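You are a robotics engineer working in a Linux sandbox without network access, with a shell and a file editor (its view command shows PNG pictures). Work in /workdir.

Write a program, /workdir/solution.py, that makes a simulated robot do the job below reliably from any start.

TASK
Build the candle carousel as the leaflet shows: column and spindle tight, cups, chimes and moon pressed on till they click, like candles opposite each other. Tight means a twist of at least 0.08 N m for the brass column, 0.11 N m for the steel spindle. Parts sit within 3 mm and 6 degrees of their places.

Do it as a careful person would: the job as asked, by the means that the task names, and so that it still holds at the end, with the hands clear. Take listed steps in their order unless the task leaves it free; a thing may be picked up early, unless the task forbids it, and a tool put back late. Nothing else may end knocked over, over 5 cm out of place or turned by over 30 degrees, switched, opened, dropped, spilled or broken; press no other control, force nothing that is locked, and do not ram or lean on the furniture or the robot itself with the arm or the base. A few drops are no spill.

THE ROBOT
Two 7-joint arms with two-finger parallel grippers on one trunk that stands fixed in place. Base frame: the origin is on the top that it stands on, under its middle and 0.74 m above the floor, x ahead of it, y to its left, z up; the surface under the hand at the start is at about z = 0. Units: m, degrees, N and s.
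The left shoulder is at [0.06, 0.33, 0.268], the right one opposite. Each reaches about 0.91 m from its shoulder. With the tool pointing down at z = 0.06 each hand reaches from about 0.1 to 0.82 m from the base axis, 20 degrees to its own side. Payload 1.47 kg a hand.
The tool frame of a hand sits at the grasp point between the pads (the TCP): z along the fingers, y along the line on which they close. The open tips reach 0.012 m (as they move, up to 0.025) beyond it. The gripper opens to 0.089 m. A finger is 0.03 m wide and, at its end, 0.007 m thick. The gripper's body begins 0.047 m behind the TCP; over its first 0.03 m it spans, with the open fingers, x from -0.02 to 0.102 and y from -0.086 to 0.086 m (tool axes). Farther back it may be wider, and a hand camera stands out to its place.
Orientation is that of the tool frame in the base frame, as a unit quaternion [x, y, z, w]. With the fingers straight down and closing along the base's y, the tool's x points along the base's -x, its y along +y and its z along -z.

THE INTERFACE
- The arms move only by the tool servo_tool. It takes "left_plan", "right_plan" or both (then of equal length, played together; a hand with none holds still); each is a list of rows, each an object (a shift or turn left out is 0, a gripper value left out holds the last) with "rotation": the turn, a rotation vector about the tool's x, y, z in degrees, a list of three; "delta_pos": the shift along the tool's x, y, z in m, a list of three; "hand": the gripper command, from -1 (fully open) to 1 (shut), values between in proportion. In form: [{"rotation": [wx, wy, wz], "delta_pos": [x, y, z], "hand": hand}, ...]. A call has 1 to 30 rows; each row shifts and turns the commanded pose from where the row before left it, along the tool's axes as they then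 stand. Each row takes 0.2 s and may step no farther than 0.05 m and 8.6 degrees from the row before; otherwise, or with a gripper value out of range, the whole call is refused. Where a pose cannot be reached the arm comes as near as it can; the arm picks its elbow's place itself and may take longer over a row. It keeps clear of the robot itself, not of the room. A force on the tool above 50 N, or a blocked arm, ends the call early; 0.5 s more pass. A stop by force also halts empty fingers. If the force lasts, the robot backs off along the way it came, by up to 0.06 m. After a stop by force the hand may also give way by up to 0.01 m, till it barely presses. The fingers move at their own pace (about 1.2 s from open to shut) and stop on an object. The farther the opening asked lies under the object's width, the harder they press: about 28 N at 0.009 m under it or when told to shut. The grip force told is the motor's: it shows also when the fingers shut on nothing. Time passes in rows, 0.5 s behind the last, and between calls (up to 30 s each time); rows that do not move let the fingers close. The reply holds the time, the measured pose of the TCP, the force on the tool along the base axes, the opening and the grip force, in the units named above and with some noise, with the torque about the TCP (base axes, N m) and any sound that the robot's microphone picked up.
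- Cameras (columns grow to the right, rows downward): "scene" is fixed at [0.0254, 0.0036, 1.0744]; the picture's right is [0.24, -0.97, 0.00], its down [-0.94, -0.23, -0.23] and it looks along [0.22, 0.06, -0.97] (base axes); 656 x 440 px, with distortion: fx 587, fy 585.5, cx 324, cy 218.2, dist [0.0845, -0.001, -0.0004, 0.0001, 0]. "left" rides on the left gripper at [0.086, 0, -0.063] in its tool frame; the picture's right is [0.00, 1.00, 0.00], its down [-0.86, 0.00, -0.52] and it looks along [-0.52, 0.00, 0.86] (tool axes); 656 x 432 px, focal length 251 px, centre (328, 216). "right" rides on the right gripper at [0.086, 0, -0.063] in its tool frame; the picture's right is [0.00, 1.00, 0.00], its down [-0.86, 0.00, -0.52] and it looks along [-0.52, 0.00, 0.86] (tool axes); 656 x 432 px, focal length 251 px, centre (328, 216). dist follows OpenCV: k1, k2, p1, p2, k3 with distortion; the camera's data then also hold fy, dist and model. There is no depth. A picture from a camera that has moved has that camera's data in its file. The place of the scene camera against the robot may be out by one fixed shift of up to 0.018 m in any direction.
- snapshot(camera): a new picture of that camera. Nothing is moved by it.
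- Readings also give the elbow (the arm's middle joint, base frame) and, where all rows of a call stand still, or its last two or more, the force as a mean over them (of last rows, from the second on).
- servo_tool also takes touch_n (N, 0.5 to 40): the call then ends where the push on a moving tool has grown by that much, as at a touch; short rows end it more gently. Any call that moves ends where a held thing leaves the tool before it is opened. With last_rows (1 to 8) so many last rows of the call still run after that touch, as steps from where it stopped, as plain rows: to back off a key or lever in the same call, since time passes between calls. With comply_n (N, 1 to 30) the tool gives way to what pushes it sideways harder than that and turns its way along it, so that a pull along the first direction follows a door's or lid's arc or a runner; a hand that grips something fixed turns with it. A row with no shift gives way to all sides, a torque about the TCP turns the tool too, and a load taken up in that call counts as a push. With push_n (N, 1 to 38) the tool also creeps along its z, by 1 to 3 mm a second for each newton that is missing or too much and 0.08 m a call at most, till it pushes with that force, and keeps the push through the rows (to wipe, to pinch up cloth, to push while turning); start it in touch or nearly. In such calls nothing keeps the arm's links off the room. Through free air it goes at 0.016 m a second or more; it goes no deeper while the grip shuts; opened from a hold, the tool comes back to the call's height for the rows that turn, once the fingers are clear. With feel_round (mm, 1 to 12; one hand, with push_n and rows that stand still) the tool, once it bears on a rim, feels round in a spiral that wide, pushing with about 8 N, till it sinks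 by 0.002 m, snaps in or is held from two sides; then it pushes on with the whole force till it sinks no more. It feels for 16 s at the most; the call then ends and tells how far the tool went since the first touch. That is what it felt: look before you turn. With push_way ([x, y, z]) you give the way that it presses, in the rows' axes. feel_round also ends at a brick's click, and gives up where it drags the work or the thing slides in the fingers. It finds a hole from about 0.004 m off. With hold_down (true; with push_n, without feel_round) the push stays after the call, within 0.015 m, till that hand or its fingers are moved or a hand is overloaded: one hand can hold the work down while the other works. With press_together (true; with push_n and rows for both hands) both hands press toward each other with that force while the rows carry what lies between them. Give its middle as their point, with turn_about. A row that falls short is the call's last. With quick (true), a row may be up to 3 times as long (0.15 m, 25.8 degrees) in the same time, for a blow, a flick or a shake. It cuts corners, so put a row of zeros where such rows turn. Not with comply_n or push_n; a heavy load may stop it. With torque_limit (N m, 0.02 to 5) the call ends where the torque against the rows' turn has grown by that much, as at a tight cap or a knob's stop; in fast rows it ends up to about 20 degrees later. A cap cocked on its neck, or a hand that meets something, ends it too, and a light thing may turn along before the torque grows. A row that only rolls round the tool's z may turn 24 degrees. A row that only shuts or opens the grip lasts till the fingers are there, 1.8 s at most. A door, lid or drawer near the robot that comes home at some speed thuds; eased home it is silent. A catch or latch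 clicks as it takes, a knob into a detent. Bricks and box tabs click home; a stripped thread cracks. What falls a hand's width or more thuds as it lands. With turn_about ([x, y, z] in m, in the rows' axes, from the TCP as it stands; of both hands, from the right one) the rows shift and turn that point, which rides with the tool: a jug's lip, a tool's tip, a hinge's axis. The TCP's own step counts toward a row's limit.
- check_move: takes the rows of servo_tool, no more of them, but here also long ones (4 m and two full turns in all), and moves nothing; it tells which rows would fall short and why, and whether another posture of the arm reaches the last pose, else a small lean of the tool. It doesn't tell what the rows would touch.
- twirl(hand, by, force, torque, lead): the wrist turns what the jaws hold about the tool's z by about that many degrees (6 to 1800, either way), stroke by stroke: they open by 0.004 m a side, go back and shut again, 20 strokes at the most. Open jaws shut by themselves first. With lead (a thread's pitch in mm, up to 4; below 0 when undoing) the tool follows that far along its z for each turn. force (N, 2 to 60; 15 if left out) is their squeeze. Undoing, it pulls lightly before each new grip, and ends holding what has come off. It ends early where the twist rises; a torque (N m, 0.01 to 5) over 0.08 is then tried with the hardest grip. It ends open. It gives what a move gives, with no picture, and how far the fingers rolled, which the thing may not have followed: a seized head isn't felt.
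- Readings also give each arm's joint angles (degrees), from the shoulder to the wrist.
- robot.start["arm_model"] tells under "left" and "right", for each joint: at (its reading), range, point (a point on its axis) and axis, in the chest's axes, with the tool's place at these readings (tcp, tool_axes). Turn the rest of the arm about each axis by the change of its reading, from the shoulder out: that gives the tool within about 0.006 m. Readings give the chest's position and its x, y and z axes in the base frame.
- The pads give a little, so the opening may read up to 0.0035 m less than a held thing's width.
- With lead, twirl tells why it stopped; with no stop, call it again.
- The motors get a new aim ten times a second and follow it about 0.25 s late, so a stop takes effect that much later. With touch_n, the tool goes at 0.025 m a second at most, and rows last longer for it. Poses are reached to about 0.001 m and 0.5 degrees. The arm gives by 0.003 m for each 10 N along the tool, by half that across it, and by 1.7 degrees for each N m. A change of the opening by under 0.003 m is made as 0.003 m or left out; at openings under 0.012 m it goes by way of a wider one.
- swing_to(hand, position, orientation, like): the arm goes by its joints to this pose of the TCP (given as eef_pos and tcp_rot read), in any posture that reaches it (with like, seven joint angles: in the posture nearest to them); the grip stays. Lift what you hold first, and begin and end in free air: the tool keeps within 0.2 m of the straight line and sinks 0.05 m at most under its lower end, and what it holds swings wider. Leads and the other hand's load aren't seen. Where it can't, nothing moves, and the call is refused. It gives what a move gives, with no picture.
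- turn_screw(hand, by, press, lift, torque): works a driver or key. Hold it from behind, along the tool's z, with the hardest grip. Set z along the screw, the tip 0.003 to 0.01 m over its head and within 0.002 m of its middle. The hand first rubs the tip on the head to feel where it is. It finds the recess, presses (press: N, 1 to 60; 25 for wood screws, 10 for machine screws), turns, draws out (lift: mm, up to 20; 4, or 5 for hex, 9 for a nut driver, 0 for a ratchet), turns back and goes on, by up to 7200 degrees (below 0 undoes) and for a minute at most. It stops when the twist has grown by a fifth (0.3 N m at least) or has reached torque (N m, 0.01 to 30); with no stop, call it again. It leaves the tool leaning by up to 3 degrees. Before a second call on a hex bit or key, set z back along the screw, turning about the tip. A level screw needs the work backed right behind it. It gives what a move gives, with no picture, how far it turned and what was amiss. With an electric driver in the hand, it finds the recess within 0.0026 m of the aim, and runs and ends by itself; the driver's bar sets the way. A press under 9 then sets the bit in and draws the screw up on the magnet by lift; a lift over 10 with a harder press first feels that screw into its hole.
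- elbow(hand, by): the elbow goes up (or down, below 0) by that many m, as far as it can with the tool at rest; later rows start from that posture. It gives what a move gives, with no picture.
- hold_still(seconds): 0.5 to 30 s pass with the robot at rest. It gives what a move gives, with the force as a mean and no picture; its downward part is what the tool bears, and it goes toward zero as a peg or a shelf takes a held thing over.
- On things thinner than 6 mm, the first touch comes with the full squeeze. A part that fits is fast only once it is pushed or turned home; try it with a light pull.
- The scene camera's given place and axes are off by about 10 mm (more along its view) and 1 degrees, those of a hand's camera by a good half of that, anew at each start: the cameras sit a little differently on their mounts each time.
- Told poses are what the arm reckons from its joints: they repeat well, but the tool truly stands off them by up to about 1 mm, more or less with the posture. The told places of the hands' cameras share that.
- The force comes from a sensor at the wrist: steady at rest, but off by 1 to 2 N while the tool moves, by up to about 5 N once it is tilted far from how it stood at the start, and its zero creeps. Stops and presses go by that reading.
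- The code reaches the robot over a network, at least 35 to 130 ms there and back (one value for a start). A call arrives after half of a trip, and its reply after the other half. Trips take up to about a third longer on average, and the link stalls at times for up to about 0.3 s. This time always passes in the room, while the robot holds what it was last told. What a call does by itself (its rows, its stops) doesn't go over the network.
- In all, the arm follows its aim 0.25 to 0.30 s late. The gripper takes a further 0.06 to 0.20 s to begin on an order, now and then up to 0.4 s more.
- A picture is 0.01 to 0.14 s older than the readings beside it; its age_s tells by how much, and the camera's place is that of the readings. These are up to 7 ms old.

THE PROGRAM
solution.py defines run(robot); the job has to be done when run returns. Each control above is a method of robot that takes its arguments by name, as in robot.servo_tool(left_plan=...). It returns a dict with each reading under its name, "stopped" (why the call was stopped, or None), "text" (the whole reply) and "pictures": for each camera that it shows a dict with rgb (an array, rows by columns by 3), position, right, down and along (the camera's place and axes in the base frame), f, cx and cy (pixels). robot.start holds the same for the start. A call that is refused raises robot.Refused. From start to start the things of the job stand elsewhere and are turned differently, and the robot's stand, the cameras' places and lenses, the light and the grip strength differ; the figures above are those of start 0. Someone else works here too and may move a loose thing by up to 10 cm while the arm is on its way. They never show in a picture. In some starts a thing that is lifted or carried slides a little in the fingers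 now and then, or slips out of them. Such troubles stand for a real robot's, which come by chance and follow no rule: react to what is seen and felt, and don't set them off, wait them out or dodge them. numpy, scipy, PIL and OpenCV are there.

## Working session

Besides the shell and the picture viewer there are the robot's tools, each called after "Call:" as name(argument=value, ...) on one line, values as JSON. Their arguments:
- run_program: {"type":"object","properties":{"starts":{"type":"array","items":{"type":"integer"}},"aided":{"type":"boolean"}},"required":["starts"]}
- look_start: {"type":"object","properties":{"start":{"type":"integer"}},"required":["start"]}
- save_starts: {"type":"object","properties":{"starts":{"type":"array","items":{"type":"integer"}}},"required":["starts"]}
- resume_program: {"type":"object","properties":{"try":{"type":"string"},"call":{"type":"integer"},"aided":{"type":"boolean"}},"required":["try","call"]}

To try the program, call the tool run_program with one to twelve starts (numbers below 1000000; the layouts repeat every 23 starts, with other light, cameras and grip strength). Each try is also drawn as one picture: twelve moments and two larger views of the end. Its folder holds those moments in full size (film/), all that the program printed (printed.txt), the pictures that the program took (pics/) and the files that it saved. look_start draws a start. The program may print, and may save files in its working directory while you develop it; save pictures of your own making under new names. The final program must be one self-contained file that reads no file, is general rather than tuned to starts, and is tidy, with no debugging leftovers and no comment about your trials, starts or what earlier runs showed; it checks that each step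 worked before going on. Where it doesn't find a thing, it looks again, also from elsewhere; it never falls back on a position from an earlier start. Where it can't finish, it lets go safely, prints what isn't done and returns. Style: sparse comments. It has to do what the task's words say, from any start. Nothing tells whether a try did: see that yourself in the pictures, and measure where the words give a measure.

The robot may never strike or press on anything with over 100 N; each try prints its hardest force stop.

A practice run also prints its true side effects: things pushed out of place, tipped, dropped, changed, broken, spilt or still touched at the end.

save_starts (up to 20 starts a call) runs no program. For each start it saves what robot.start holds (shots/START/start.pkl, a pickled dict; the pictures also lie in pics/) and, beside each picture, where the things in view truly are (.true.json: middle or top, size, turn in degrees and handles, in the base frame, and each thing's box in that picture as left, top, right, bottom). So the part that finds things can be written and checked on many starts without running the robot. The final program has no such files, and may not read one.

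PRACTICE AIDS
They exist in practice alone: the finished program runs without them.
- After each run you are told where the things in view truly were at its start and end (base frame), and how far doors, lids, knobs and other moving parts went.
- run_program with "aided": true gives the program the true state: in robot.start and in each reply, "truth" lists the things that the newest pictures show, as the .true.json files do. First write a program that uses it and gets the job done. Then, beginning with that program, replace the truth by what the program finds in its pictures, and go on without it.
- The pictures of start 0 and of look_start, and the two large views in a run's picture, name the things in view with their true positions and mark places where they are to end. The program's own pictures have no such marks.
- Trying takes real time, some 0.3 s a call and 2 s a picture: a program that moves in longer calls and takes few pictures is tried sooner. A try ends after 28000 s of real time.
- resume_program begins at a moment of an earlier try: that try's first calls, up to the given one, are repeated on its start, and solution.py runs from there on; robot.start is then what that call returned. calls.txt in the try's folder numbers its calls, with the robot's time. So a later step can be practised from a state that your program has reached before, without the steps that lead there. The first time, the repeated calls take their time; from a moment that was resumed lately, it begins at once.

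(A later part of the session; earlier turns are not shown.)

```bash
cd /workdir && for s in 74 97 59 66; do echo "== $s"; grep -v '  \. ' runs/035_start$s/log.txt | awk '/> fetch bar/{f=1} /> fetch spindle/{exit} f{print}' | grep -v '^#[0-9]* t[0-9]* > \(follow\|measure\|check\|approach\|lift\|search\|identify\|sits\|insert\)' | cut -c1-200 | head -34; done
```

```text
== 74
#133 t263 > fetch bar
#133 t263 > inspect bar
#145 t283 < inspect 2 views m0.74 -> [204.6 -278.2 8.5] y86.1 t90.5 m0.67 moved [-0.2 0.2 -0.0 | -0.1 0.8 179.8] TRUE d[-0.2  0.3 -0.6] y86.0 t90 
#147 t288 > pick right bar
#158 t310 < pick grasp [41.  0. 13.] w4.8 fam None lean 1 
#158 t310 > hand_over right
#159 t311 REFUSED swing_to right it found no way there; nothing moved [   2.  -35.   18.  151. -105.  -30.  -90.] from [   6.  -36.   18.  147. -168.  -67. -160.] other [ -5. -49.   5. 144.   4.  85. 
#161 t314 REFUSED swing_to right it found no way there; nothing moved [ -5. -33.  18. 156.  -2.  31.  24.] from [   0.  -35.   19.  150. -105.  -31.  -90.] other [ -5. -49.   5. 144.   4.  85. 148.]
#161 t314 REFUSED swing_to right it found no way there; nothing moved [ -3. -34.  19. 154. -33.  12. -10.] from [   0.  -35.   19.  150. -105.  -31.  -90.] other [ -5. -49.   5. 144.   4.  85. 148.]
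#161 t314 REFUSED swing_to right it found no way there; nothing moved [ -1. -35.  19. 152. -83. -18. -66.] from [   0.  -35.   19.  150. -105.  -31.  -90.] other [ -5. -49.   5. 144.   4.  85. 148.]
#163 t317 REFUSED swing_to right it found no way there; nothing moved [ -3. -34.  19. 154. -33.  12. -10.] from [  1. -35.  18. 152. -81. -18. -69.] other [ -5. -49.   5. 144.   4.  85. 148.]
#172 t328 < follow_slide 2 views slid [0.0 0.1 -0.1 | 0.1 -0.1 0.1] cpu 2.5
#174 t332 < hand_over TROUBLE the bar isn't in the hand as it was
#174 t332 < fetch TROUBLE the bar isn't in the hand as it was
#174 t332 PRINT Trouble: the bar isn't in the hand as it was.
#174 t332 > recover
#176 t336 > set_down right
#183 t352 < search [] 
#183 t352 > fetch bar
#183 t352 > inspect bar
#190 t360 < inspect 2 views m0.67 -> [206.0 -162.4 7.6] y-106.7 t89.8 m0.69 moved [-2.0 -1.9 2.7 | 19.9 38.1 171.3] TRUE d[ 0.5  0.1 -1.4] y74.0 t90 
#192 t364 > pick right bar
#201 t378 < pick grasp [-41.    0.    8.8] w17.7 fam None lean 15 
#201 t378 > hand_over right
#208 t387 < follow_slide 2 views slid [-0.3 -0.5 -0.1 | 0.0 0.1 -0.1] 
#215 t395 < fetch left cpu 2.7
#215 t395 > place left
#215 t395 > bring left
#220 t401 < check_carousel True [350.3 -58.0 -0.0] y11.5 t0.0 0.92/1.00 
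#226 t407 < follow_slide 2 views slid [-0.5 0.0 -0.2 | 0.1 -0.1 0.1] 
#226 t407 < measure 0.80 slid [-0.3 0.0 -0.1 | 0.6 -0.6 0.1] host [350.2 -57.7 13.9] y11.5 t0.1 0.86 
#228 t414 < insert True left [ 0.1 -0.3 -0.3] 
#236 t424 < sits True [350.3 -58.0 89.0] y102.9 t0.0 0.75 TRUE d[-0.7 -1.  -1.2] y-77.0 t0 
== 97
#132 t256 > fetch bar
#132 t256 > inspect bar
#144 t275 < inspect 2 views m0.70 -> [205.5 -277.8 10.0] y86.8 t94.7 m0.65 moved [-0.6 1.6 -0.9 | -0.5 6.7 -179.8] TRUE d[0.7 0.7 0.3] y86.0 t90 
#146 t280 > pick right bar
#157 t299 < approach TROUBLE the fingers closed to 0 mm, not on the bar
#157 t299 < pick TROUBLE the fingers closed to 0 mm, not on the bar
#157 t299 < fetch TROUBLE the fingers closed to 0 mm, not on the bar
#157 t299 PRINT Trouble: the fingers closed to 0 mm, not on the bar.
#157 t299 > recover
#161 t307 < search [] 
#161 t307 > fetch bar
#161 t307 > inspect bar
#171 t323 < inspect 2 views m0.65 -> [204.7 -278.3 7.7] y-94.0 t89.5 m0.53 moved [-0.9 1.8 0.6 | -0.2 5.8 -179.2] TRUE d[-0.2  0.3 -1.2] y86.0 t90 cpu 1.2
#173 t328 > pick right bar
#183 t346 < pick grasp [-41.   0.  13.] w4.8 fam None lean 0 
#183 t346 > hand_over right
#185 t349 REFUSED swing_to right it found no way there; nothing moved [ -8. -33.  18. 158.  42.  57.  73.] from [ 60. -39. -15. 151. 125. -33. -50.] other [ -6. -49.   5. 144.   4.  85. 148.]
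#185 t349 REFUSED swing_to right it found no way there; nothing moved [ 13. -34.   8. 156.  67.  30.  36.] from [ 60. -39. -15. 151. 125. -33. -50.] other [ -6. -49.   5. 144.   4.  85. 148.]
#186 t351 REFUSED swing_to right it found no way there; nothing moved [ 13. -34.   8. 156.  67.  30.  36.] from [ 49. -38. -10. 152. 107. -15. -24.] other [ -6. -49.   5. 144.   4.  85. 148.]
#186 t351 REFUSED swing_to right it found no way there; nothing moved [ 24. -35.   3. 155.  79.  17.  18.] from [ 49. -38. -10. 152. 107. -15. -24.] other [ -6. -49.   5. 144.   4.  85. 148.]
#195 t360 < follow_slide 2 views slid [-0.0 -0.3 0.3 | -0.1 0.1 0.1] 
#202 t368 < fetch left cpu 3.1
#202 t368 > place left
#202 t368 > bring left
#207 t375 < check_carousel True [351.0 -57.5 -0.0] y11.4 t0.0 0.91/1.00 
#213 t381 < follow_slide 2 views slid [-0.0 0.0 -0.6 | 0.1 -0.0 0.0] 
#213 t381 < measure 0.80 slid [-0.1 0.0 -0.3 | 0.2 0.2 -0.1] host [350.9 -57.5 13.6] y11.4 t0.1 0.84 
#215 t387 < insert True left [ 0.1 -0.1 -0.2] 
#223 t396 < sits True [351.0 -57.5 89.0] y102.6 t0.0 0.75 TRUE d[ 0.  -0.5 -1.2] y-77.0 t0 
== 59
#119 t238 > fetch bar
#119 t238 > inspect bar
#131 t262 < inspect 2 views m0.76 -> [187.8 -370.8 8.3] y81.4 t92.4 m0.64 moved [-0.3 0.8 -0.2 | 0.1 -0.2 0.3] TRUE d[ 0.1 -0.4 -1.1] y81.0 t90 
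#133 t267 > pick right bar
#137 t276 < pick TROUBLE the bar isn't where it was
#137 t276 < fetch TROUBLE the bar isn't where it was
#137 t276 PRINT Trouble: the bar isn't where it was.
#137 t276 > recover
#139 t280 < search [] 
#139 t280 > fetch bar
#139 t280 > inspect bar
#146 t289 < inspect 2 views m0.64 GONE [187.6 -370.7 8.5] y81.6 t92.8 
#146 t289 < identify 2 views, missing [] 
#146 t289 < search [] 
#146 t289 > inspect bar
#155 t298 < inspect 2 views m0.78 -> [174.7 -305.7 7.5] y77.6 t88.9 m0.71 moved [-0.3 -0.3 0.5 | -0.4 -2.1 -179.9] TRUE d[ 0.   0.2 -1.4] y78.0 t90 
#157 t304 > pick right bar
#167 t325 < pick grasp [41.   0.   8.8] w17.7 fam None lean 2 
#167 t325 > hand_over right
#167 t325 REFUSED swing_to right it found no way there; nothing moved [ 32. -43.  10. 159.   4.  65. -19.] from [ 66. -33. -22. 157. 167. -56. -23.] other [-33. -54.  22. 143.  18.  89. 130.]
#167 t325 REFUSED swing_to right it found no way there; nothing moved [ 42. -40.   0. 158.  53.  29. -20.] from [ 66. -33. -22. 157. 167. -56. -23.] other [-33. -54.  22. 143.  18.  89. 130.]
#168 t327 REFUSED swing_to right it found no way there; nothing moved [ 42. -40.   0. 158.  53.  29. -20.] from [ 59. -35. -16. 158. 133. -30. -22.] other [-33. -54.  22. 143.  18.  89. 130.]
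#169 t329 REFUSED swing_to right it found no way there; nothing moved [ 42. -40.   0. 158.  53.  29. -20.] from [ 53. -36. -11. 156. 114. -12. -27.] other [-33. -54.  22. 143.  18.  89. 130.]
#169 t329 REFUSED swing_to right it found no way there; nothing moved [ 45. -39.  -3. 158.  71.  17. -22.] from [ 53. -36. -11. 156. 114. -12. -27.] other [-33. -54.  22. 143.  18.  89. 130.]
#169 t329 REFUSED swing_to right it found no way there; nothing moved [ 48. -38.  -6. 157.  84.   8. -24.] from [ 53. -36. -11. 156. 114. -12. -27.] other [-33. -54.  22. 143.  18.  89. 130.]
#183 t350 < follow_slide 2 views slid [-0.1 0.1 -0.1 | -0.0 -0.2 -0.1] 
#190 t358 < fetch left cpu 4.4
#190 t358 > place left
#190 t358 > bring left
#195 t365 < check_carousel True [351.7 -123.2 0.0] y6.2 t0.0 0.90/1.00 
#201 t372 < follow_slide 2 views slid [-0.3 -0.0 0.4 | -0.2 0.3 -0.0] 
#201 t372 < measure 0.73 slid [-0.6 -0.0 0.6 | -0.1 0.1 -0.0] host [351.9 -123.0 13.7] y6.2 t0.0 0.81 
#203 t378 < insert True left [ 0.2 -0.1  0.2] 
#211 t389 < sits True [351.7 -123.2 89.0] y-82.3 t0.0 0.61 TRUE d[-0.3 -0.2 -1.1] y-82.0 t0 
== 66
#142 t269 > fetch bar
#142 t269 > inspect bar
#155 t292 < inspect 2 views m0.80 -> [178.0 -339.8 -1.9] y65.8 t1.4 m0.57 moved [-0.3 1.0 -2.1 | 1.4 0.4 0.2] TRUE d[-0.8  1.1 -3.1] y-114.0 t0 cpu 1.1
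#157 t297 > pick right bar
#161 t306 < pick TROUBLE the bar isn't where it was
#161 t306 < fetch TROUBLE the bar isn't where it was
#161 t306 PRINT Trouble: the bar isn't where it was.
#161 t306 > recover
#163 t310 < search [] 
#163 t310 > fetch bar
#163 t310 > inspect bar
#171 t322 < inspect 2 views m0.57 GONE [178.8 -340.2 -2.2] y65.6 t1.0 
#171 t322 < identify 2 views, missing [] cpu 5.1
#171 t322 > inspect bar
#184 t347 < inspect 2 views m0.55 -> [179.7 -270.2 -2.3] y63.4 t5.2 m0.56 moved [2.5 -1.3 0.8 | 1.1 10.2 179.5] TRUE d[-1.6  1.4 -3.5] y-116.0 t0 
#184 t347 < search [] cpu 5.9
#184 t347 > inspect bar
#193 t355 < inspect 2 views m0.56 -> [181.1 -270.1 -1.3] y63.5 t0.6 m0.69 moved [0.7 -1.1 1.1 | -5.6 -0.1 0.1] TRUE d[-1.   1.8 -2.4] y-116.0 t0 
#193 t355 > pick right bar
#203 t370 < pick grasp [0.  0.  7.5] w17.6 fam (3, -1) lean 20 
#203 t370 < fetch right cpu 8.3
#203 t370 > place right
#203 t370 > bring right
#205 t372 < check_carousel True [339.5 -150.1 -0.0] y79.2 t0.0 0.88/1.00 
#207 t374 REFUSED swing_to left it found no way there; nothing moved [ 74.  18. -16.  99.   5.  64.  38.] from [-34. -54.  23. 143.  18.  89. 130.] other [ 27.  -6.  -2. 136.  12.  68.  28.]
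#208 t377 TIGHT left wall -7 ball 18
#208 t377 REFUSED swing_to left it found no way there; nothing moved [ 74.  18. -16.  99.   5.  64.  38.] from [ 20. -18.   4. 121.  12.  77.  84.] other [ 27.  -6.  -2. 136.  12.  67.  28.]
#209 t379 REFUSED swing_to left it found no way there; nothing moved [ 74.  18. -16.  99.   5.  64.  38.] from [ 41.  -0.  -0. 110.   8.  70.  60.] other [ 27.  -6.  -2. 136.  12.  67.  28.]
#209 t379 REFUSED swing_to left it found no way there; nothing moved [ 57.   9.  -8. 105.   7.  67.  49.] from [ 41.  -0.  -0. 110.   8.  70.  60.] other [ 27.  -6.  -2. 136.  12.  67.  28.]
#210 t380 REFUSED swing_to left it found no way there; nothing moved [ 57.   9.  -8. 105.   7.  67.  49.] from [ 43.   4.   2. 107.   7.  68.  55.] other [ 27.  -6.  -2. 136.  12.  67.  28.]
#210 t380 REFUSED swing_to left it found no way there; nothing moved [ 50.   7.  -3. 106.   7.  68.  52.] from [ 43.   4.   2. 107.   7.  68.  55.] other [ 27.  -6.  -2. 136.  12.  67.  28.]
#210 t380 travel left False cpu 0.2
#210 t380 travel left False cpu 0.2
#210 t380 travel left False cpu 0.3
```

```bash
cd /workdir && ls dev dev/src dev/keep && wc -l dev/src/*.py && ls runs | tail -15
```

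```text
dev:
ba0.py
ba1.py
ba2.py
build.py
data.py
det.sh
diag.py
dims.py
ed.py
ev.py
ex
exlib.py
ins.py
keep
lib.py
mdbg.py
mock.py
mock.sh
off.py
p0.pkl
sheet.py
show.py
smoke.py
smoke2.py
src
src_old
sv.py
t1.py
t2.py
t3.py
t_arm.py
t_c.py
t_carry.py
t_close.py
t_col.py
t_det.py
t_dev.py
t_drop.py
t_fix.py
t_kin.py
t_m.py
t_meas.py
t_p.py
t_r.py
t_ref.py
t_route.py
t_w.py
v
vdet.py
vdet2.py

dev/keep:
logs
src_033
src_035

dev/src:
a_geo.py
b_shape.py
c_parts.py
d_kin.py
e_fit.py
f_space.py
g_hand.py
h_find.py
i_scene.py
j_grasp.py
k_plan.py
l_cell.py
   125 dev/src/a_geo.py
   168 dev/src/b_shape.py
   104 dev/src/c_parts.py
   115 dev/src/d_kin.py
   227 dev/src/e_fit.py
   174 dev/src/f_space.py
   256 dev/src/g_hand.py
   164 dev/src/h_find.py
   221 dev/src/i_scene.py
   119 dev/src/j_grasp.py
   153 dev/src/k_plan.py
   619 dev/src/l_cell.py
  2445 total
034_start47
034_start48
034_start51
035_start56
035_start57
035_start58
035_start59
035_start60
035_start61
035_start62
035_start66
035_start70
035_start74
035_start89
035_start97
```

```bash
cd /workdir && cat dev/build.py && cat dev/mock.sh && cat dev/src/j_grasp.py
```

```text
import glob,sys
src=''.join(open(f).read() for f in sorted(glob.glob('/workdir/dev/src/*.py')))
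for n in sys.argv[1:]: src+='\n\n'+(n+'\n' if '=' in n else open('/workdir/dev/ex/%s.py'%n).read())
compile(src,'solution.py','exec'); open('/workdir/solution.py','w').write(src); print(len(src.splitlines()),'lines')
export OMP_NUM_THREADS=1; cd /workdir; (timeout 540 python3 -u dev/mock.py "${1:-[0,1,2,3,4,6,7]}" > /tmp/a.txt 2>&1 & timeout 540 python3 -u dev/mock.py "${2:-[10,13,14,16,17,19,20,22]}" > /tmp/b.txt 2>&1; wait); cat /tmp/a.txt /tmp/b.txt | grep -v '^GAVE' | uniq -c | sed -e 's/chi\/r chi\/r cup\/l cup\/l cup\/l cup\/l pur\/l pur\/l whi\/l whi\/l/../; s/survey\[9, 8\] col\/l roll... //; s/spi\/l roll... //' | cut -c1-260


# ---------------------------------------------------------------- how parts are held and joined (sizes in mm)

# A part goes on its host at a level, at a radius and at one of the bearings, turned by any multiple of yaw.
# It first meets the host at the height clear over its seat, and has entered once it is lower than mouth.
Joint = collections.namedtuple("Joint", "host level radius bearings yaw clear mouth click torque", defaults=(False, 0))
JOINTS = {
    "column": Joint("base", 14, 0, [0], 30, 10.6, 6.5, torque=0.08),
    "bar": Joint("column", 75, 0, [1.5], 90, 23.5, 10),  # Tightening the spindle drags it back by about that much.
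    "spindle": Joint("column", 88.8, 0, [0], 30, 9.7, 7.6, torque=0.11),
    "chime": Joint("bar", 7.2, 41, [0, 180], 15, 11, 7, click=True),
    "cup": Joint("base", 14, 58, [45, 135, 225, 315], 15, 9.5, 6, click=True),
    "purple candle": Joint("cup", 13, 0, [0], 15, 14.5, 11),
    "white candle": Joint("cup", 13, 0, [0], 15, 14.5, 11),
    "hub": Joint("spindle", 55.4, 0, [0], 30, 17, 12.5),
    "vane": Joint("hub", 20.7, 18.8, [0, 72, 144, 216, 288], 360, 12.5, 10),
    "moon": Joint("hub", 21.7, 0, [0], 20, 11.6, 7, click=True),
}
HUB_PIVOT = np.array([0, 0, 0.0177])

# Where the fingers can close on a part: the middle, the axis (r for any radius), the width, and how far past
# the middle the tips may reach.
PINCHES = {
    "column": [((0, 0, z), "r", 17.7, (2, 5)) for z in (12, 28, 55)],
    "bar": [((0, 0, 6.7), "z", 13.5, (2, 6)), ((0, 0, 9), "y", 17.6, (0, 5)),
            *(((x, 0, 3.4), axis, width, (0, 2.4)) for x in (-24, 24) for axis, width in (("y", 11.2), ("z", 6.7))),
            *(((x, 0, z), axis, width, (0, 2.4)) for x in (-41, 41)
              for z, axis, width in ((3.4, "y", 11.2), (13, "x", 4.8), (8.85, "z", 17.7)))],
    "spindle": [((0, 0, z), "r", 16.1, (2, 5)) for z in (8, 25)],
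    "chime": [((0, 0, 22), "r", 12.3, (2, 4.5)), ((0, 0, 2), "r", 33.5, (1, 5))],
    "cup": [((0, 0, z), "r", width, (2, 4.5)) for z, width in ((21, 19.2), (5.5, 16.9), (12, 32))],
    "candle": [((0, 0, z), "r", 12.8, (2, 4.5)) for z in (20, 45, 75)],
    "hub": [((0, 0, 28), "r", 6, (2, 4.5)), ((0, 0, 5), "r", 51.8, (2, 6))],
    "vane": [*(((x, 0, 6.75), "blade", 1.4, (-8, -4, 1)) for x in (42, 56)), ((8, 0, 6.5), "z", 13, (0, 2)),
             ((0, 0, -8.5), "x", 5.6, (1, 4)), ((0, 0, -8.5), "y", 5.8, (1, 4)), ((5.2, 0, 11), "x", 15.8, (1.8,)),
             ((5, 0, 7), "y", 5.8, (1, 4))],
    "moon": [((0, 0, 7), "r", 13.7, (2, 4.5)), ((-7, 0, 33), "y", 3.5, (0, 6))],
}

# The grasps in which a part can be fitted: middle, axis and width, the tool's lean, offset and depth, and a cost.
HOLDS = {
    "column": [((0, 0, 62), "r", 17.7, 0, 0, 11, 0)],
    "bar": [*(((0, 0, 7.5), "y", 17.6, lean, offset, depth, cost) for lean, offset, depth, cost in
              ((0, 0, 5.5, 0), (0, 9, 5.5, 0.3), (0, -9, 5.5, 0.3), (20, -4, 2, 0.6), (-20, 4, 2, 0.6))),
            *(((x, 0, 4), "y", 11.2, 0, 0, 2.8, 1) for x in (27, -27))],
    "spindle": [((0, 0, 29), "r", 16.1, 0, 0, 11, 0)],
    "chime": [((0, 0, 22), "r", 12.3, 0, 0, 5.6, 0)],
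    "cup": [((0, 0, 21), "r", 19.2, 0, 5, 6.9, 0), ((0, 0, 21), "r", 19.2, 0, 9, 6.9, 0.7)],
    "candle": [((0, 0, 83), "r", 12.8, 0, 0, 11, 0)],
    "hub": [((0, 0, 28), "r", 6, 0, 0, 5.4, 0)],
    "vane": [((5, 0, 9), "y", 5.8, 30, -10.6, 4.4, 0), ((5, 0, 9), "y", 5.8, -27, 2.9, 1.2, 0),
             *(((5.2, 0, 11), "x", 15.8, -28, offset, 1.8, 2) for offset in (0, 9, -9))],
    "moon": [((-7, 0, 30), "y", 3.5, 0, 7, 13.4, 0)],
}
CLOSING = {"x": [turn(EZ, 90)], "y": [np.eye(4)], "z": [turn(EX, 90)], "blade": [turn(EX, 118)],
           "r": [turn(EZ, a) for a in range(0, 360, 15)]}


class Grasp:
    """T is the tool in a part's frame, grip the part in the tool's once the fingers have closed and rolled it by askew.

    Grasps of one family differ only by a turn about the part's axis.
    """

    def __init__(self, centre, attitude, width, offset, depth, flip, cost, family=None, askew=0):
        self.centre, self.width, self.cost, self.family = np.array(centre) * MM, width * MM, cost + abs(askew) / 20, family
        self.wide, self.loose = max(width + 10, 14 + 0.3 * abs(askew)) * MM, max(width + 8, 13.5) * MM
        place = attitude @ shift(offset * MM, 0, tip_of(self.width) - depth * MM) @ np.diag([flip, flip, 1, 1]) @ DOWN
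        self.T, self.grip = shift(*self.centre) @ turn(EX, askew) @ place, inv(shift(*self.centre) @ place)

    def fits(self, shape):
        """Whether the fingers can come in and close without meeting the rest of the part."""
        held, met = apply(self.grip, shape.skin), apply(inv(self.T), shape.skin)
        shut, wide = gripper_shape(round(self.width / MM + 2)), gripper_shape(round(self.wide / MM))
        return shut.depth(held).min() > 0 and min(wide.depth(met + back * EZ).min() for back in (0, 0.02)) > MM

    def doubt(self, mm, degrees):
        """A held part can slide along the pads and turn between them, and hardly otherwise."""
        return doubt((mm, 0.25, mm), (0.7, degrees, 0.7), frame(self.T[:3, :3], self.centre))


@functools.cache
def holds_of(kind):
    return [Grasp(centre, closing @ turn(EY, lean), width, offset, depth, flip, cost, (number, flip))
            for number, (centre, axis, width, lean, offset, depth, cost) in enumerate(HOLDS[kind.split()[-1]])
            for closing in CLOSING[axis] for flip in (1, -1)]


def pinches_of(part, skews=(0,)):
    """All grasps from above on the part as it lies; only a blade can be taken askew."""
    up, grasps = part.T[2, :3], []
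    level = np.degrees(np.arctan2(up[1], up[0]))
    for (centre, axis, width, depths), askew in itertools.product(PINCHES[part.kind.split()[-1]], skews):
        spins = range(0, 180, 30) if abs(up[2]) > 0.85 else (0, -20, 20)
        for closing in [turn(EZ, level + spin) for spin in spins] if axis == "r" else CLOSING[axis]:
            for attitude in (closing @ turn(EY, lean) for lean in range(0, 360, 15)):
                if up @ (turn(EX, askew) @ attitude)[:3, 2] > 0.55 and (axis == "blade" or not askew):
                    grasps += [Grasp(centre, attitude, width, offset, depth, flip, abs(offset) / 40 + (max(depths) - depth) / 10,
                                     askew=askew) for offset in (-11, 0, 11) for depth in depths for flip in (1, -1)]
    return grasps


def clearance(a, b):
    """The room between two bodies."""
    return min(one.shape.depth(apply(inv(one.T), two.skin())).min() for one, two in ((a, b), (b, a)))


def cramped(spare, enough=0.005):
    return 2 * max(0, 1 - spare / enough)


def cheapest(options, tries):
    """The cheapest of the first few options, each of which begins with its cost."""
    return min(itertools.islice(options, tries), key=lambda option: option[0], default=None)


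def ranked(options):
    return sorted(options, key=lambda option: option[0])
```

```bash
cd /workdir && cat dev/src/l_cell.py
```

```text
# ---------------------------------------------------------------- the job

# Where each hand looks to survey its side of the table: x, the distance to its side, and the heading toward the middle.
SURVEY = [(0.32, 0.04, 20), (0.3, 0.04, 110), (0.33, 0.24, 80), (0.3, 0.27, 0), (0.45, 0.27, 0), (0.4, 0.25, -60),
          (0.24, 0.2, 170), (0.11, 0.16, 160), (0.15, 0.44, 170)]
FIRM = 0.165  # N m, safely over the twist that either thread needs
PECKS = np.vstack([circle(0.55 * MM, 0, n=5)[[0, 2, 4, 1, 3]], circle(MM, 0, n=7)[[1, 4, 0, 3, 6, 2, 5]]])


class Cell(Scene):
    def __init__(self, robot):
        super().__init__()
        self.robot, self.clicked, self.failures, self.rng = robot, False, 0, np.random.default_rng(0)
        self.last_seen, self.flaws = None, []
        self.hands = {name: Hand(self, name, robot.start["arm_model"][name]) for name in HANDS}
        for hand in self.hands.values():
            hand.read(robot.start)

    def call(self, name, **arguments):
        reply = getattr(self.robot, name)(**arguments)
        self.clicked |= any(sound in str(reply.get("heard")) for sound in ("snap", "click"))
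        if "left_eef_pos" in reply:
            for hand in self.hands.values():
                hand.read(reply)
        for hand in self.hands.values():
            if hand.held and (hand.opening < hand.grasp.width / 2 or "left the tool" in str(reply["stopped"])):
                part, hand.held, hand.aim = hand.held, None, hand.T
                self.parts.remove(part)
                self.last_seen = part.middle() * (1, 1, 0)
                raise Trouble(f"the {part.kind} slipped out of the fingers")
        return reply

    def luck(self):
        """After failures, choices are varied."""
        return self.rng.random() * min(self.failures, 3) * 0.4

    def nearest(self, point):
        return sorted(self.hands.values(), key=lambda hand: norm(hand.arm.shoulder - point))

    # ------------------------------------------------------------ looking

    def look(self, hand, points, distance, heading=None, leans=(0, 20), unlike=(), subjects=()):
        if heading is None:
            heading = yaw_of(hand.T @ inv(DOWN)) + 100 * self.luck()
        options = viewpoints(hand, np.atleast_2d(points), distance, heading, leans, unlike, subjects)
        for number, (T, way) in enumerate(itertools.islice(options, 7)):
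            if hand.travel(way, 12 if number < 5 else 60):
                if apart(T, hand.T)[0] > 0.003:
                    hand.line(T)
                return hand.snap()
        return None

    def look_round(self, points, distance, count, subjects=(), leans=(0, 20, 40)):
        """Views of the points from several sides."""
        middle, views = np.atleast_2d(points).mean(0), []
        for hand in self.nearest(middle):
            if hand.held or len(views) == count:
                continue
            hand.other.park(middle)
            while len(views) < count:
                view = self.look(hand, points, distance, None, leans, [v.eye() for v in views], subjects)
                if not view:
                    break
                views.append(view)
        return views

    def scan(self, hand, looks, distance, turned=0):
        hand.other.park()
        hand.jaws(WIDE)
        for x, aside, heading in looks:
            if aside * hand.side < self.wall.T[1, 3]:
                if view := self.look(hand, (x, aside * hand.side, 0.02), distance, turned - heading * hand.side, (0,)):
                    yield view

    def survey(self):
        left, right = self.hands.values()
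        views = [hand.snap() for hand in (left, right)]
        for hand, view in zip((left, right), views):
            hand.calibrate(view)
        self.locate_wall(views)
        for turned in (0, 40, -40):
            views = list(self.scan(right, SURVEY, 0.27, turned))
            for view in self.scan(left, SURVEY, 0.27, turned):
                views.append(view)
                self.locate_wall(views[-4:])
            if self.locate_fixtures(views):
                self.locate_wall(views)
                return self.search(views)
        raise Trouble("the base and the boards weren't found")

    def inspect(self, part):
        """Measures a loose part anew from close by, or forgets it if it isn't there; gives it and the views."""
        views = self.look_round(part.skin(24), 0.12 + part.shape.radius, 2, [part])
        self.parts.remove(part)
        self.last_seen = part.middle()
        searches = [self.searching(views, material) for material in KINDS[part.kind][0].split()]
        best = max((self.judge(search, part.kind, part.shape, part.T) for search in searches), key=merit_of)
        for number, search in enumerate(searches * 3):
            if views and (best.merit < 0.55 or number == 0 and (best.merit < 0.7 or tilt_of(best.T) > 8)):
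                best = self.match(search, [part.kind], part.middle(), best)
        if best.merit < 0.45 or self.taken(best.skin()):
            return None, views
        self.parts.append(best)
        return best, views

    def search(self, views=(), kind=None):
        """Looks for missing parts in the views and round the last place; for the kind also all over, ever closer."""
        def more_views():
            yield views
            if self.last_seen is not None:
                yield self.look_round(self.last_seen * (1, 1, 0) + 0.03 * EZ, 0.26, 4)
            first = self.last_seen if self.last_seen is not None else -EY
            for distance, looks in ((0.24, [(x, y, 50 + heading) for x, y, heading in SURVEY]),
                                    (0.19, [(x, y, heading) for y in (0.08, 0.24, 0.4) for x in (0.1, 0.27, 0.44)
                                            for heading in (0, 120)])):
                for hand in self.nearest(first):
                    if kind and not self.loose(kind):
                        yield list(self.scan(hand, looks, distance, 100 * self.luck()))

        batches = more_views()
        while self.missing() and (batch := next(batches, None)) is not None:
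            known = list(self.parts)
            if batch:
                self.identify(batch)
            for part in [part for part in self.parts if part not in known and part.merit < 0.68]:
                self.inspect(part)
        self.last_seen = None

    def check_carousel(self, views):
        """Measures the carousel anew, and looks for it if it isn't where it was."""
        base, before = self.base, self.base.T
        base.T = upright(before[:3, 3] * (1, 1, 0), yaw_of(before))
        cups = [Body(cup.shape, base.T @ cup.seat, base) for cup in self.fitted("cup")]
        fit([(view, body) for view in views for body in (base, *cups)], {base: doubt((2, 2, 0.02), (0.03, 0.03, 1))},
            self.solids(*self.fitted("cup")), (4, 3, 2, 1.5))
        merit, weight = rating(views, base, self.solids())
        if merit < 0.45 and weight > 0.2:
            base.T = before
            return False
        self.settle()
        return True

    def find_carousel(self):
        """Looks for the carousel round its last place, of which the hands keep well clear meanwhile."""
        before, ratings = self.base.T, {}
        self.clutter = [Body(Solid([rod(190, 0, self.top() / MM, n=12)], 30), before)]
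        try:
            views = self.look_round(self.base.middle(), 0.33 + self.top() / 2, 3, self.parts)
        finally:
            self.clutter = []
        if self.check_carousel(views):
            return
        found = self.locate_base(views).T
        for yaw in sorted(range(0, 360, 90), key=lambda yaw: apart(found @ turn(EZ, yaw), before)[1]):
            self.base.T = found @ turn(EZ, yaw)
            self.settle()
            ratings[yaw] = sum(rating(views, part, self.solids(), 2)[0] for part in self.carousel()) - 0.05 * len(ratings)
        self.base.T = found @ turn(EZ, max(ratings, key=ratings.get))
        if not self.check_carousel(views):
            self.base.T = before
            self.settle()
            raise Trouble("the carousel wasn't found")

    def host_doubt(self, host):
        if host.kind == "hub":
            return doubt((0.8, 0.8, 0.6), (2.5, 2.5, 6), shift(*HUB_PIVOT))
        return host.doubt((0.9, 0.9, 0.6), 0.2, 2 if host.kind == "bar" else 0.4)

    def face(self, part, views):
        """Finds how the hub or the bar is turned, which may be far from how it was; vanes tell the hub's sockets apart."""
        riders = [rider for rider in self.parts if rider.host is part]
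        others, widest = self.solids(part, *riders), 12 if part.kind == "bar" else 36

        def carried(yaw):
            return [Part(rider.kind, part.T @ turn(EZ, yaw) @ rider.seat) for rider in riders]

        def outline(yaw):
            turned = Body(part.shape, part.T @ turn(EZ, yaw))
            return np.mean([view.likeness(turned, others + carried(yaw)) for view in views]) - abs(yaw) / 1400

        def evidence(yaw):
            vanes = carried(yaw)
            fit([(view, vane) for view in views for vane in vanes], {vane: doubt(0.5, 1.5) for vane in vanes},
                [*others, part], (4, 2.5, 1.5), 140)
            merits, weights = np.transpose([rating(views, vane, [*others, part, *vanes]) for vane in vanes])
            return (merits - 0.42) @ np.minimum(1, weights) - 0.3 * bool(yaw) / (1 + self.failures)

        part.T = part.T @ turn(EZ, max(range(-widest, widest + 1, 4), key=outline))
        self.see_host(part, views)
        if part.kind == "hub" and riders:
            part.T = part.T @ turn(EZ, max(range(0, 360, 72), key=evidence))
            self.keep_turn(part)
        for rider in riders:
            rider.T = part.T @ rider.seat

    def follow_slide(self, hand, views):
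        """Takes over where the held part is seen, if views from two sides show that it has slid between the pads."""
        part, pads = hand.held, frame(hand.grasp.T[:3, :3], hand.grasp.centre)
        others = self.solids(part)

        def refined(T):
            seen, errors = Part(part.kind, T), view_doubts(views[1:], 1.2)
            fit([(view, seen) for view in views], {seen: hand.grasp.doubt(1.5, 2.5), **errors}, others)
            seen.merit = min(rating([view], seen, others)[0] for view in views) / 2 + rating(views, seen, others)[0] / 2
            seen.merit -= np.dot(apart(part.T @ pads, seen.T @ pads), (5, 0.004))
            for error in errors:
                error.T = np.eye(4)
            return seen

        if sum(rating([view], part, others)[1] > 0.45 for view in views) < 2 or (still := refined(part.T)).merit > 0.65:
            return
        slides = itertools.product(np.arange(-9, 10, 3) * MM, np.arange(-6, 13, 3) * MM, range(-30, 31, 6))
        tries = [part.T @ pads @ shift(x, 0, z) @ turn(EY, a) @ inv(pads) for x, z, a in slides]
        tries.sort(key=lambda T: -rating(views, Body(part.shape, T), others, 2.5)[0])
        best = max(map(refined, tries[:6]), key=merit_of)
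        if best.merit > max(0.42, still.merit + 0.08):
            part.T, hand.grip = best.T, inv(hand.tool) @ best.T

    def measure(self, hand, views, host, earlier):
        """Measures how the part sits in the hand, and where its host is, in the frame of the first view."""
        part = hand.held
        doubts = {part: hand.grasp.doubt(1.5, 3 if part.shape.turned else 1.3), host: self.host_doubt(host),
                  **view_doubts(views[1:], 1.5), **view_doubts(earlier, 0.3)}
        fit([(view, part) for view in views] + [(view, host) for view in (*views, *earlier)], doubts, self.solids())
        hand.grip = inv(hand.tool) @ part.T
        self.keep_turn(host)
        return rating(views, part, self.solids())[0]

    def see_host(self, host, views):
        fit([(view, host) for view in views], {host: self.host_doubt(host), **view_doubts(views[1:], 1.2)}, self.solids())
        self.keep_turn(host)

    # ------------------------------------------------------------ fetching

    def choose(self, kind):
        """A loose part of the kind, freshly seen."""
        for _ in range(4):
            if not self.loose(kind):
                self.search((), kind)
            if not self.loose(kind):
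                break
            handiest = min(self.loose(kind), key=lambda p: abs(p.T[1, 3]) - (15 < tilt_of(p.T) < 45) + self.luck())
            part, views = self.inspect(handiest)
            if part:
                return part, views
            self.search(views)
        self.misses.clear()
        self.failures += 2
        raise Trouble(f"no {kind} was found")

    def approach(self, hand, part, grasp, run_in):
        """Goes the last stretch to the grasp, feeling its way, and closes."""
        goal = part.T @ grasp.T
        hand.line(goal @ shift(0, 0, -min(run_in, 0.025)), step=0.015)
        hand.backing = run_in
        if hand.line(goal, step=0.005, touch_n=6):
            if apart(goal, hand.tool)[0] > 0.003:
                raise Trouble(f"the fingers met something on their way to the {part.kind}")
            hand.move(-0.0006 * goal[:3, 2])
        hand.close_on(part, grasp)

    def pick(self, hand, part, views, grasp, way, run_in):
        hand.withdraw()
        hand.jaws(grasp.wide)
        hand.follow(way)
        hand.line(part.T @ grasp.T @ shift(0, 0, -run_in))
        view, before = hand.snap(), part.middle()
        fit([(v, part) for v in (view, *views)], {part: part.doubt(1.5, 2, 3), **view_doubts(views, 0.6)},
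            self.solids(), (4, 3, 2, 1.5))
        merit, weight = rating([view], part, self.solids())
        if norm(part.middle() - before) > 0.004 or merit < 0.35 and weight > 0.3:
            raise Trouble(f"the {part.kind} isn't where it was")
        pivot = None if part.shape is shape_of(part.kind) else apply(part.T, (0, 0, 0.012 - part.T[2, 3]))
        load = Body(part.shape, grasp.grip)
        self.approach(hand, part, grasp, run_in)
        if Space(hand).sweep([moved(hand.T, 0.004 * EZ), moved(hand.T, 0.15 * EZ)], hand.opening, load) > 0:
            hand.backing = 0.0
        hand.lift(0.003 if hand.backing and pivot is None else 0.017, pivot)
        hand.withdraw()

    def hand_over(self, giver):
        taker, part = giver.other, giver.held
        taker.park()
        plan = cheapest(meetings(giver, part, giver.grasp, giver.grip, fitting_costs(taker, part)), 3)
        if not plan:
            raise Trouble(f"the {part.kind} can't be handed over")
        _, hold, tool, way = plan
        giver.follow(way)
        giver.line(tool)
        views = [giver.snap()]
        goal = part.T @ hold.T
        taker.jaws(hold.wide)
        taker.follow(Space(taker).way([goal @ shift(0, 0, -0.05), goal], hold.wide, margin=0.001))
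        seen = Part(part.kind, part.T)
        for run_in in (0.05, 0.022):
            taker.line(seen.T @ hold.T @ shift(0, 0, -run_in))
            taker.backing = 0.05 - run_in
            views.append(taker.snap())
            if len(views) == 2:
                self.follow_slide(giver, views)
                seen.T = part.T
            fit([(view, seen) for view in views], {seen: seen.doubt(1.5, 2, 2), **view_doubts(views[:1], 1.2)},
                self.solids(part), (5, 4, 3, 2, 1.5))
        if rating(views, seen, self.solids(part))[0] < 0.35:
            raise Trouble(f"the {part.kind} isn't in the hand as it was")
        self.approach(taker, seen, hold, 0.022)
        giver.let_go()
        giver.backing, taker.backing = 0.05, 0.0
        self.parts[self.parts.index(part)] = seen
        giver.withdraw()
        return taker

    def fetch(self, kind):
        """Brings a part of the kind into a hand that can fit it, and gives that hand."""
        part, views = self.choose(kind)

        def direct(hand):
            fitting = fitting_costs(hand, part)
            for cost, hold, *rest in picks(hand, part, holds_of(kind), lambda hold: fitting(hold) < np.inf):
                yield cost + fitting(hold), hold, *rest

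        def indirect(hand):
            def usable(grasp):
                return grasp.fits(part.shape) and any(takeovers(kind, grasp, grasp.grip, fitting))

            fitting = fitting_costs(hand.other, part)
            for cost, grasp, *rest in itertools.islice(picks(hand, part, pinches_of(part), usable), 6):
                if meeting := next(meetings(hand, part, grasp, grasp.grip, fitting), None):
                    yield cost + meeting[0], grasp, *rest

        def anyhow(hand):
            return picks(hand, part, pinches_of(part, range(-42, 43, 14)), lambda grasp: grasp.fits(part.shape),
                         lambda grasp: 3 * (righting(part, grasp, grasp.grip) is None))

        def dragging(hand):
            return drags(hand, part)

        hands = [hand for hand in self.nearest(part.middle()) if norm(hand.arm.shoulder - part.middle()) < 0.85]
        for (options, tries), hand in itertools.product(((direct, 6), (indirect, 3), (anyhow, 6), (dragging, 3)), hands):
            hand.other.park(part.middle())
            if plan := cheapest(options(hand), tries):
                if options is dragging:
                    self.drag(hand, part, plan[1])
                    raise Trouble(f"the {kind} had to be drawn into the open")
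                self.pick(hand, part, views, *plan[1:])
                if options is anyhow:
                    raise Trouble(f"the {kind} has to be laid down anew")
                return hand if options is direct else self.hand_over(hand)
        raise Trouble(f"the {kind} lies where it can't be grasped")

    def drag(self, hand, part, way):
        start, over, tool, end = way.poses[1:5]
        by = end[:3, 3] - tool[:3, 3]
        hand.withdraw()
        hand.jaws(0)
        hand.follow(way)
        hand.line(start, step=0.02)
        hand.line(over, step=0.01, rest=2)
        hand.backing = apart(start, over)[0]
        room = lowest(hand.gripper().shape, tool) - self.floor(part.middle())
        if hand.line(moved(tool, -room * EZ), step=0.0015, touch_n=4):
            stroke = [hand.aim] * 4 + steps(hand.aim, moved(hand.aim, by), 0.003, 8)
            hand.servo(stroke, push_n=3, push_way=(-tool[2, :3]).tolist())
            part.T, hand.aim = moved(part.T, by), hand.T
        hand.move(0.008 * EZ)
        hand.withdraw()

    def set_down(self, hand):
        """Lays what the hand holds on an open spot: upright if it can, and else turned round."""
        space, load, part = Space(hand), hand.load(), hand.held
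        attitude = righting(part, hand.grasp, hand.grip)
        if attitude is None:
            attitude = turn(EZ, self.rng.uniform(-120, 120)) @ frame(hand.T[:3, :3])
            attitude = between(aligning(attitude[:3, 2], -EZ) @ attitude, attitude, 30 / max(30, angle(attitude[:3, 2], -EZ)))
        spots = np.array([(x, y * hand.side, 0) for x in np.arange(0.2, 0.47, 0.02) for y in np.arange(0.04, 0.4, 0.02)])
        spots[:, 2] = self.floor(spots)
        best = spots[np.argsort(-self.openness(spots, part))[:12]]
        for spot, yaw in itertools.product(best, (0, 90, -90, 180)):
            T = turn(EZ, yaw) @ attitude
            bottom = min(lowest(load.shape, T @ load.T), lowest(hand.gripper().shape, T))
            T = moved(T, spot + (0.006 - bottom) * EZ - apply(T, load.middle()) * (1, 1, 0))
            if (way := space.way([T], hand.grasp.wide, load)) and hand.travel(way):
                if hand.line(T, step=0.005, rest=2, touch_n=5) and hand.T[2, 3] > T[2, 3] + 0.02:
                    continue
                hand.move(-0.03 * EZ, step=0.002, touch_n=3)
                hand.let_go()
                hand.backing = 0.03
                return hand.withdraw()
        raise Trouble(f"there is no place to lay the {part.kind} down")

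    # ------------------------------------------------------------ fitting

    def hover(self, hand, host, seat):
        """The tool's pose in which the part hangs just over its seat."""
        return moved(host.T @ seat @ inv(hand.grip), (JOINTS[hand.held.kind].clear + 6) * MM * EZ)

    def bring(self, hand):
        """Carries the part over a seat, and gives the host, the seat and a view of them from higher up."""
        part = hand.held
        for _ in range(4):
            hand.other.park()
            plan = cheapest(seatings(hand, part, hand.grasp, hand.grip), 5)
            if not plan:
                raise Trouble(f"the {part.kind} can't be fitted in this grip")
            _, host, seat, way = plan
            hand.follow(way)
            view = hand.snap()
            view.screens.append(Body(part.shape, part.T))
            if not self.check_carousel([view]):
                self.find_carousel()
                continue
            if part.kind != "vane":
                self.see_host(host, [view])
            if alike(way.poses[1], hover := self.hover(hand, host, seat)):
                hand.line(moved(hover, 0.01 * EZ), step=0.025)
                if hand.line(hover, step=0.003, touch_n=5):
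                    hand.move(0.006 * EZ)
                return host, seat, view
            self.settle()
        raise Trouble("the carousel doesn't stand still")

    def insert(self, hand, host, seat, offsets):
        """Lowers the part at each of the offsets until it is home, or on its thread; tells whether it is."""
        joint, goal = JOINTS[hand.held.kind], host.T @ seat @ inv(hand.grip)
        up, left = (host.T @ seat)[:3, 2], joint.clear * MM
        for offset in offsets:
            T = moved(goal, offset)
            hand.line(moved(T, (left + 0.003) * up), step=0.005, rest=2)
            hand.zero, self.clicked = hand.force, False
            if not hand.line(moved(T, -0.004 * up), step=0.0015, touch_n=4):
                break
            left = (hand.tool[:3, 3] - goal[:3, 3]) @ up
            if not joint.torque and (joint.click or MM < left < joint.mouth * MM):
                hand.shove(T, 10)
                left = (hand.tool[:3, 3] - goal[:3, 3]) @ up
            if left < joint.mouth * MM and joint.click:
                hand.shove(T, 40)
                if self.clicked or hand.tug():
                    return True
                raise Trouble(f"the {hand.held.kind} didn't click")
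            if self.clicked or left < (joint.mouth if joint.torque else 1.8) * MM:
                return True
            hand.move(0.003 * up, step=0.003)
        hand.line(self.hover(hand, host, seat), step=0.005)
        return False

    def bites(self, hand, axis):
        """Gives the part its first turn without letting go, and tries with a light pull whether its thread holds."""
        def spin(degrees, lead=0.0):
            turns = np.linspace(0, degrees, int(abs(degrees) / 8.4) + 2)[1:]
            hand.servo([shift(*axis, -lead * a / 360) @ turn(EZ, -a) @ shift(*-axis) @ hand.aim for a in turns])

        hand.other.park()
        hand.move(0.0008 * EZ, rest=2)
        back = hand.free_roll(-1)
        spin(back)
        hand.move(-0.0008 * EZ)
        stroke = hand.free_roll(1)
        spin(stroke, 0.0008)
        if hand.tug():
            return True
        hand.move(0.012 * EZ, step=0.005)
        spin(-stroke - back)
        return False

    def screw(self, hand, part, axis):
        """Turns the part home stroke by stroke, until the wrist feels well over the twist that is asked for."""
        grasp, needed, idle, greatest = hand.grasp, JOINTS[part.kind].torque, [], []
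        self.flaws.append(f"the {part.kind} may not be tight")
        hand.line(moved(pointing(yaw_of(hand.T @ inv(DOWN))), (*axis, hand.tool[2, 3])), step=0.004)
        for _ in range(24):
            hand.roll(hand.free_roll(-1), rest=2)
            idle.append(hand.moment[2])
            hand.jaws(0)
            if abs(hand.opening - grasp.width) > 0.003:
                hand.jaws(grasp.wide)
                break
            hand.roll(hand.free_roll(1) - 20, 0.0008, rest=2, torque_limit=0.09)
            twists = [hand.moment[2] - np.median(idle[-7:])]
            while len(twists) < 14 and max(twists) < FIRM and (len(twists) < 3 or max(twists[-3:]) > 0.045):
                hand.roll(3, rest=2)
                twists.append(hand.moment[2] - np.median(idle[-7:]))
            hand.jaws(grasp.wide)
            idle.append(hand.moment[2])
            if np.median(twists[-3:]) > 0.06:
                greatest.append(max(twists))
                if max(greatest) > FIRM or len(greatest) == 3:
                    break
        if max(greatest, default=0) > needed + 0.025:
            self.flaws.pop()

    def sits(self, part, views):
        """Whether the views show a part in its seat."""
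        seen, host = Part(part.kind, part.T), Part(part.host.kind, part.host.T)
        others = self.solids(part, part.host)
        fit([(view, body) for view in views for body in (seen, host)],
            {seen: seen.doubt(2.5, 3, 4), host: self.host_doubt(host), **view_doubts(views[1:], 1.2)}, others, (5, 3, 2, 1.5))
        miss = inv(part.seat) @ inv(host.T) @ seen.T
        merit = rating(views, seen, [*others, host])[0]
        if merit < 0.4 or norm(miss[:3, 3]) > 0.0025 or tilt_of(miss) > 6 or part.kind == "bar" and abs(yaw_of(miss)) > 4:
            return False
        part.T = part.host.T @ inv(host.T) @ seen.T
        self.keep_turn(part)
        self.settle()
        return True

    def align(self, hand):
        """Tries the part on a seat, watched by the other hand, until it is in; gives the host and the seat."""
        part, watcher, joint, eyes = hand.held, hand.other, JOINTS[hand.held.kind], []
        host, seat, high = self.bring(hand)
        grip = hand.grip
        for offsets in PECKS.reshape(-1, 2, 3):
            planned = self.hover(hand, host, seat)
            mouth = apply(host.T @ seat, lathe((0.006, joint.clear * MM), (0.006, joint.clear * MM + 0.012), n=6))
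            unlike = [apply(hand.T, hand.camera[:3, 3]), *eyes[-1:]]
            watched = self.look(watcher, mouth, 0.17, -90 * watcher.side, (40, 25, 55, 70), unlike, [part, host])
            hand.grip = grip = hand.grip if watched else grip
            views = [hand.snap()] + [watched] * bool(watched)
            eyes += [view.eye() for view in views[1:]]
            self.follow_slide(hand, views)
            if watched and host.kind == "hub":
                self.face(host, [watched])
            if self.measure(hand, views, host, [high]) < 0.3:
                raise Trouble(f"the {part.kind} isn't in the hand as it was")
            if not alike(planned, self.hover(hand, host, seat)):
                self.settle()
                host, seat, high = self.bring(hand)
            elif self.insert(hand, host, seat, [(0, 0, 0), *offsets]):
                if not joint.torque or self.bites(hand, (host.T @ seat)[:2, 3]):
                    return host, seat
        raise Trouble(f"the {part.kind} didn't go in")

    def place(self, hand):
        part, watcher, screwed = hand.held, hand.other, JOINTS[hand.held.kind].torque
        host, seat = self.align(hand)
        axis = (host.T @ seat)[:2, 3]
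        hand.let_go()
        self.attach(part, host, seat)
        if screwed:
            self.screw(hand, part, axis)
        hand.move(0.02 * EZ, step=0.008)
        watched = watcher.snap()
        watcher.park()
        hand.withdraw()
        if not self.sits(part, [hand.snap(), watched]):
            self.recheck(part)

    def recheck(self, part):
        """Takes a closer look at a part that should be in its seat; if it isn't, it counts as loose again."""
        views = self.look_round(part.skin(24), 0.19, 3, [part], (30, 10, 45))
        self.check_carousel(views)
        for hub in self.fitted("hub"):
            self.face(hub, views)
        if not self.sits(part, views):
            self.detach(part)
            raise Trouble(f"the {part.kind} isn't in its seat")

    def review(self):
        """Looks the whole carousel over."""
        views = self.look_round(self.base.middle() + 0.08 * EZ, 0.32, 3, self.carousel(), (20, 40, 0))
        if not self.check_carousel(views):
            self.find_carousel()
        for kind in ("bar", "hub"):
            self.face(*self.fitted(kind), views)
        if abs((yaw_of(self.fitted("bar")[0].seat) + 45) % 90 - 45) > 5.5:
            self.flaws.append("the bar isn't midway between the cups")
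        for part in [part for part in self.parts if part.host]:
            merit, weight = rating(views, part, self.solids(), 2)
            if merit < 0.35 and weight > 0.4:
                self.recheck(part)

    def recover(self):
        for hand in self.hands.values():
            if not hand.held:
                hand.park()
        for hand in self.hands.values():
            if hand.held:
                hand.withdraw()
                self.set_down(hand)
                hand.park()

    def advance(self):
        """Does the next step; tells whether there was none left."""
        if self.failures:
            self.recover()
        if not self.base:
            self.survey()
        elif self.failures:
            self.search()
        for kind in self.unfitted()[:1]:
            self.place(self.fetch(kind))
            return False
        self.review()
        return True

    def build(self):
        for _ in range(90):
            try:
                if self.advance():
                    return
                self.failures = 0
            except (Trouble, self.robot.Refused) as trouble:
                print(f"Trouble: {trouble}.")
                self.failures += 1
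                if self.failures > 12:
                    return


def run(robot):
    cell = Cell(robot)
    cell.build()
    try:
        cell.recover()
    except (Trouble, robot.Refused) as trouble:
        cell.flaws.append(f"the hands aren't clear, as {trouble}")
    undone = [f"a {kind} isn't fitted" for kind in cell.unfitted()] + cell.flaws
    print(f"Not done: {'; '.join(undone)}." if undone else "The carousel is built.")
```

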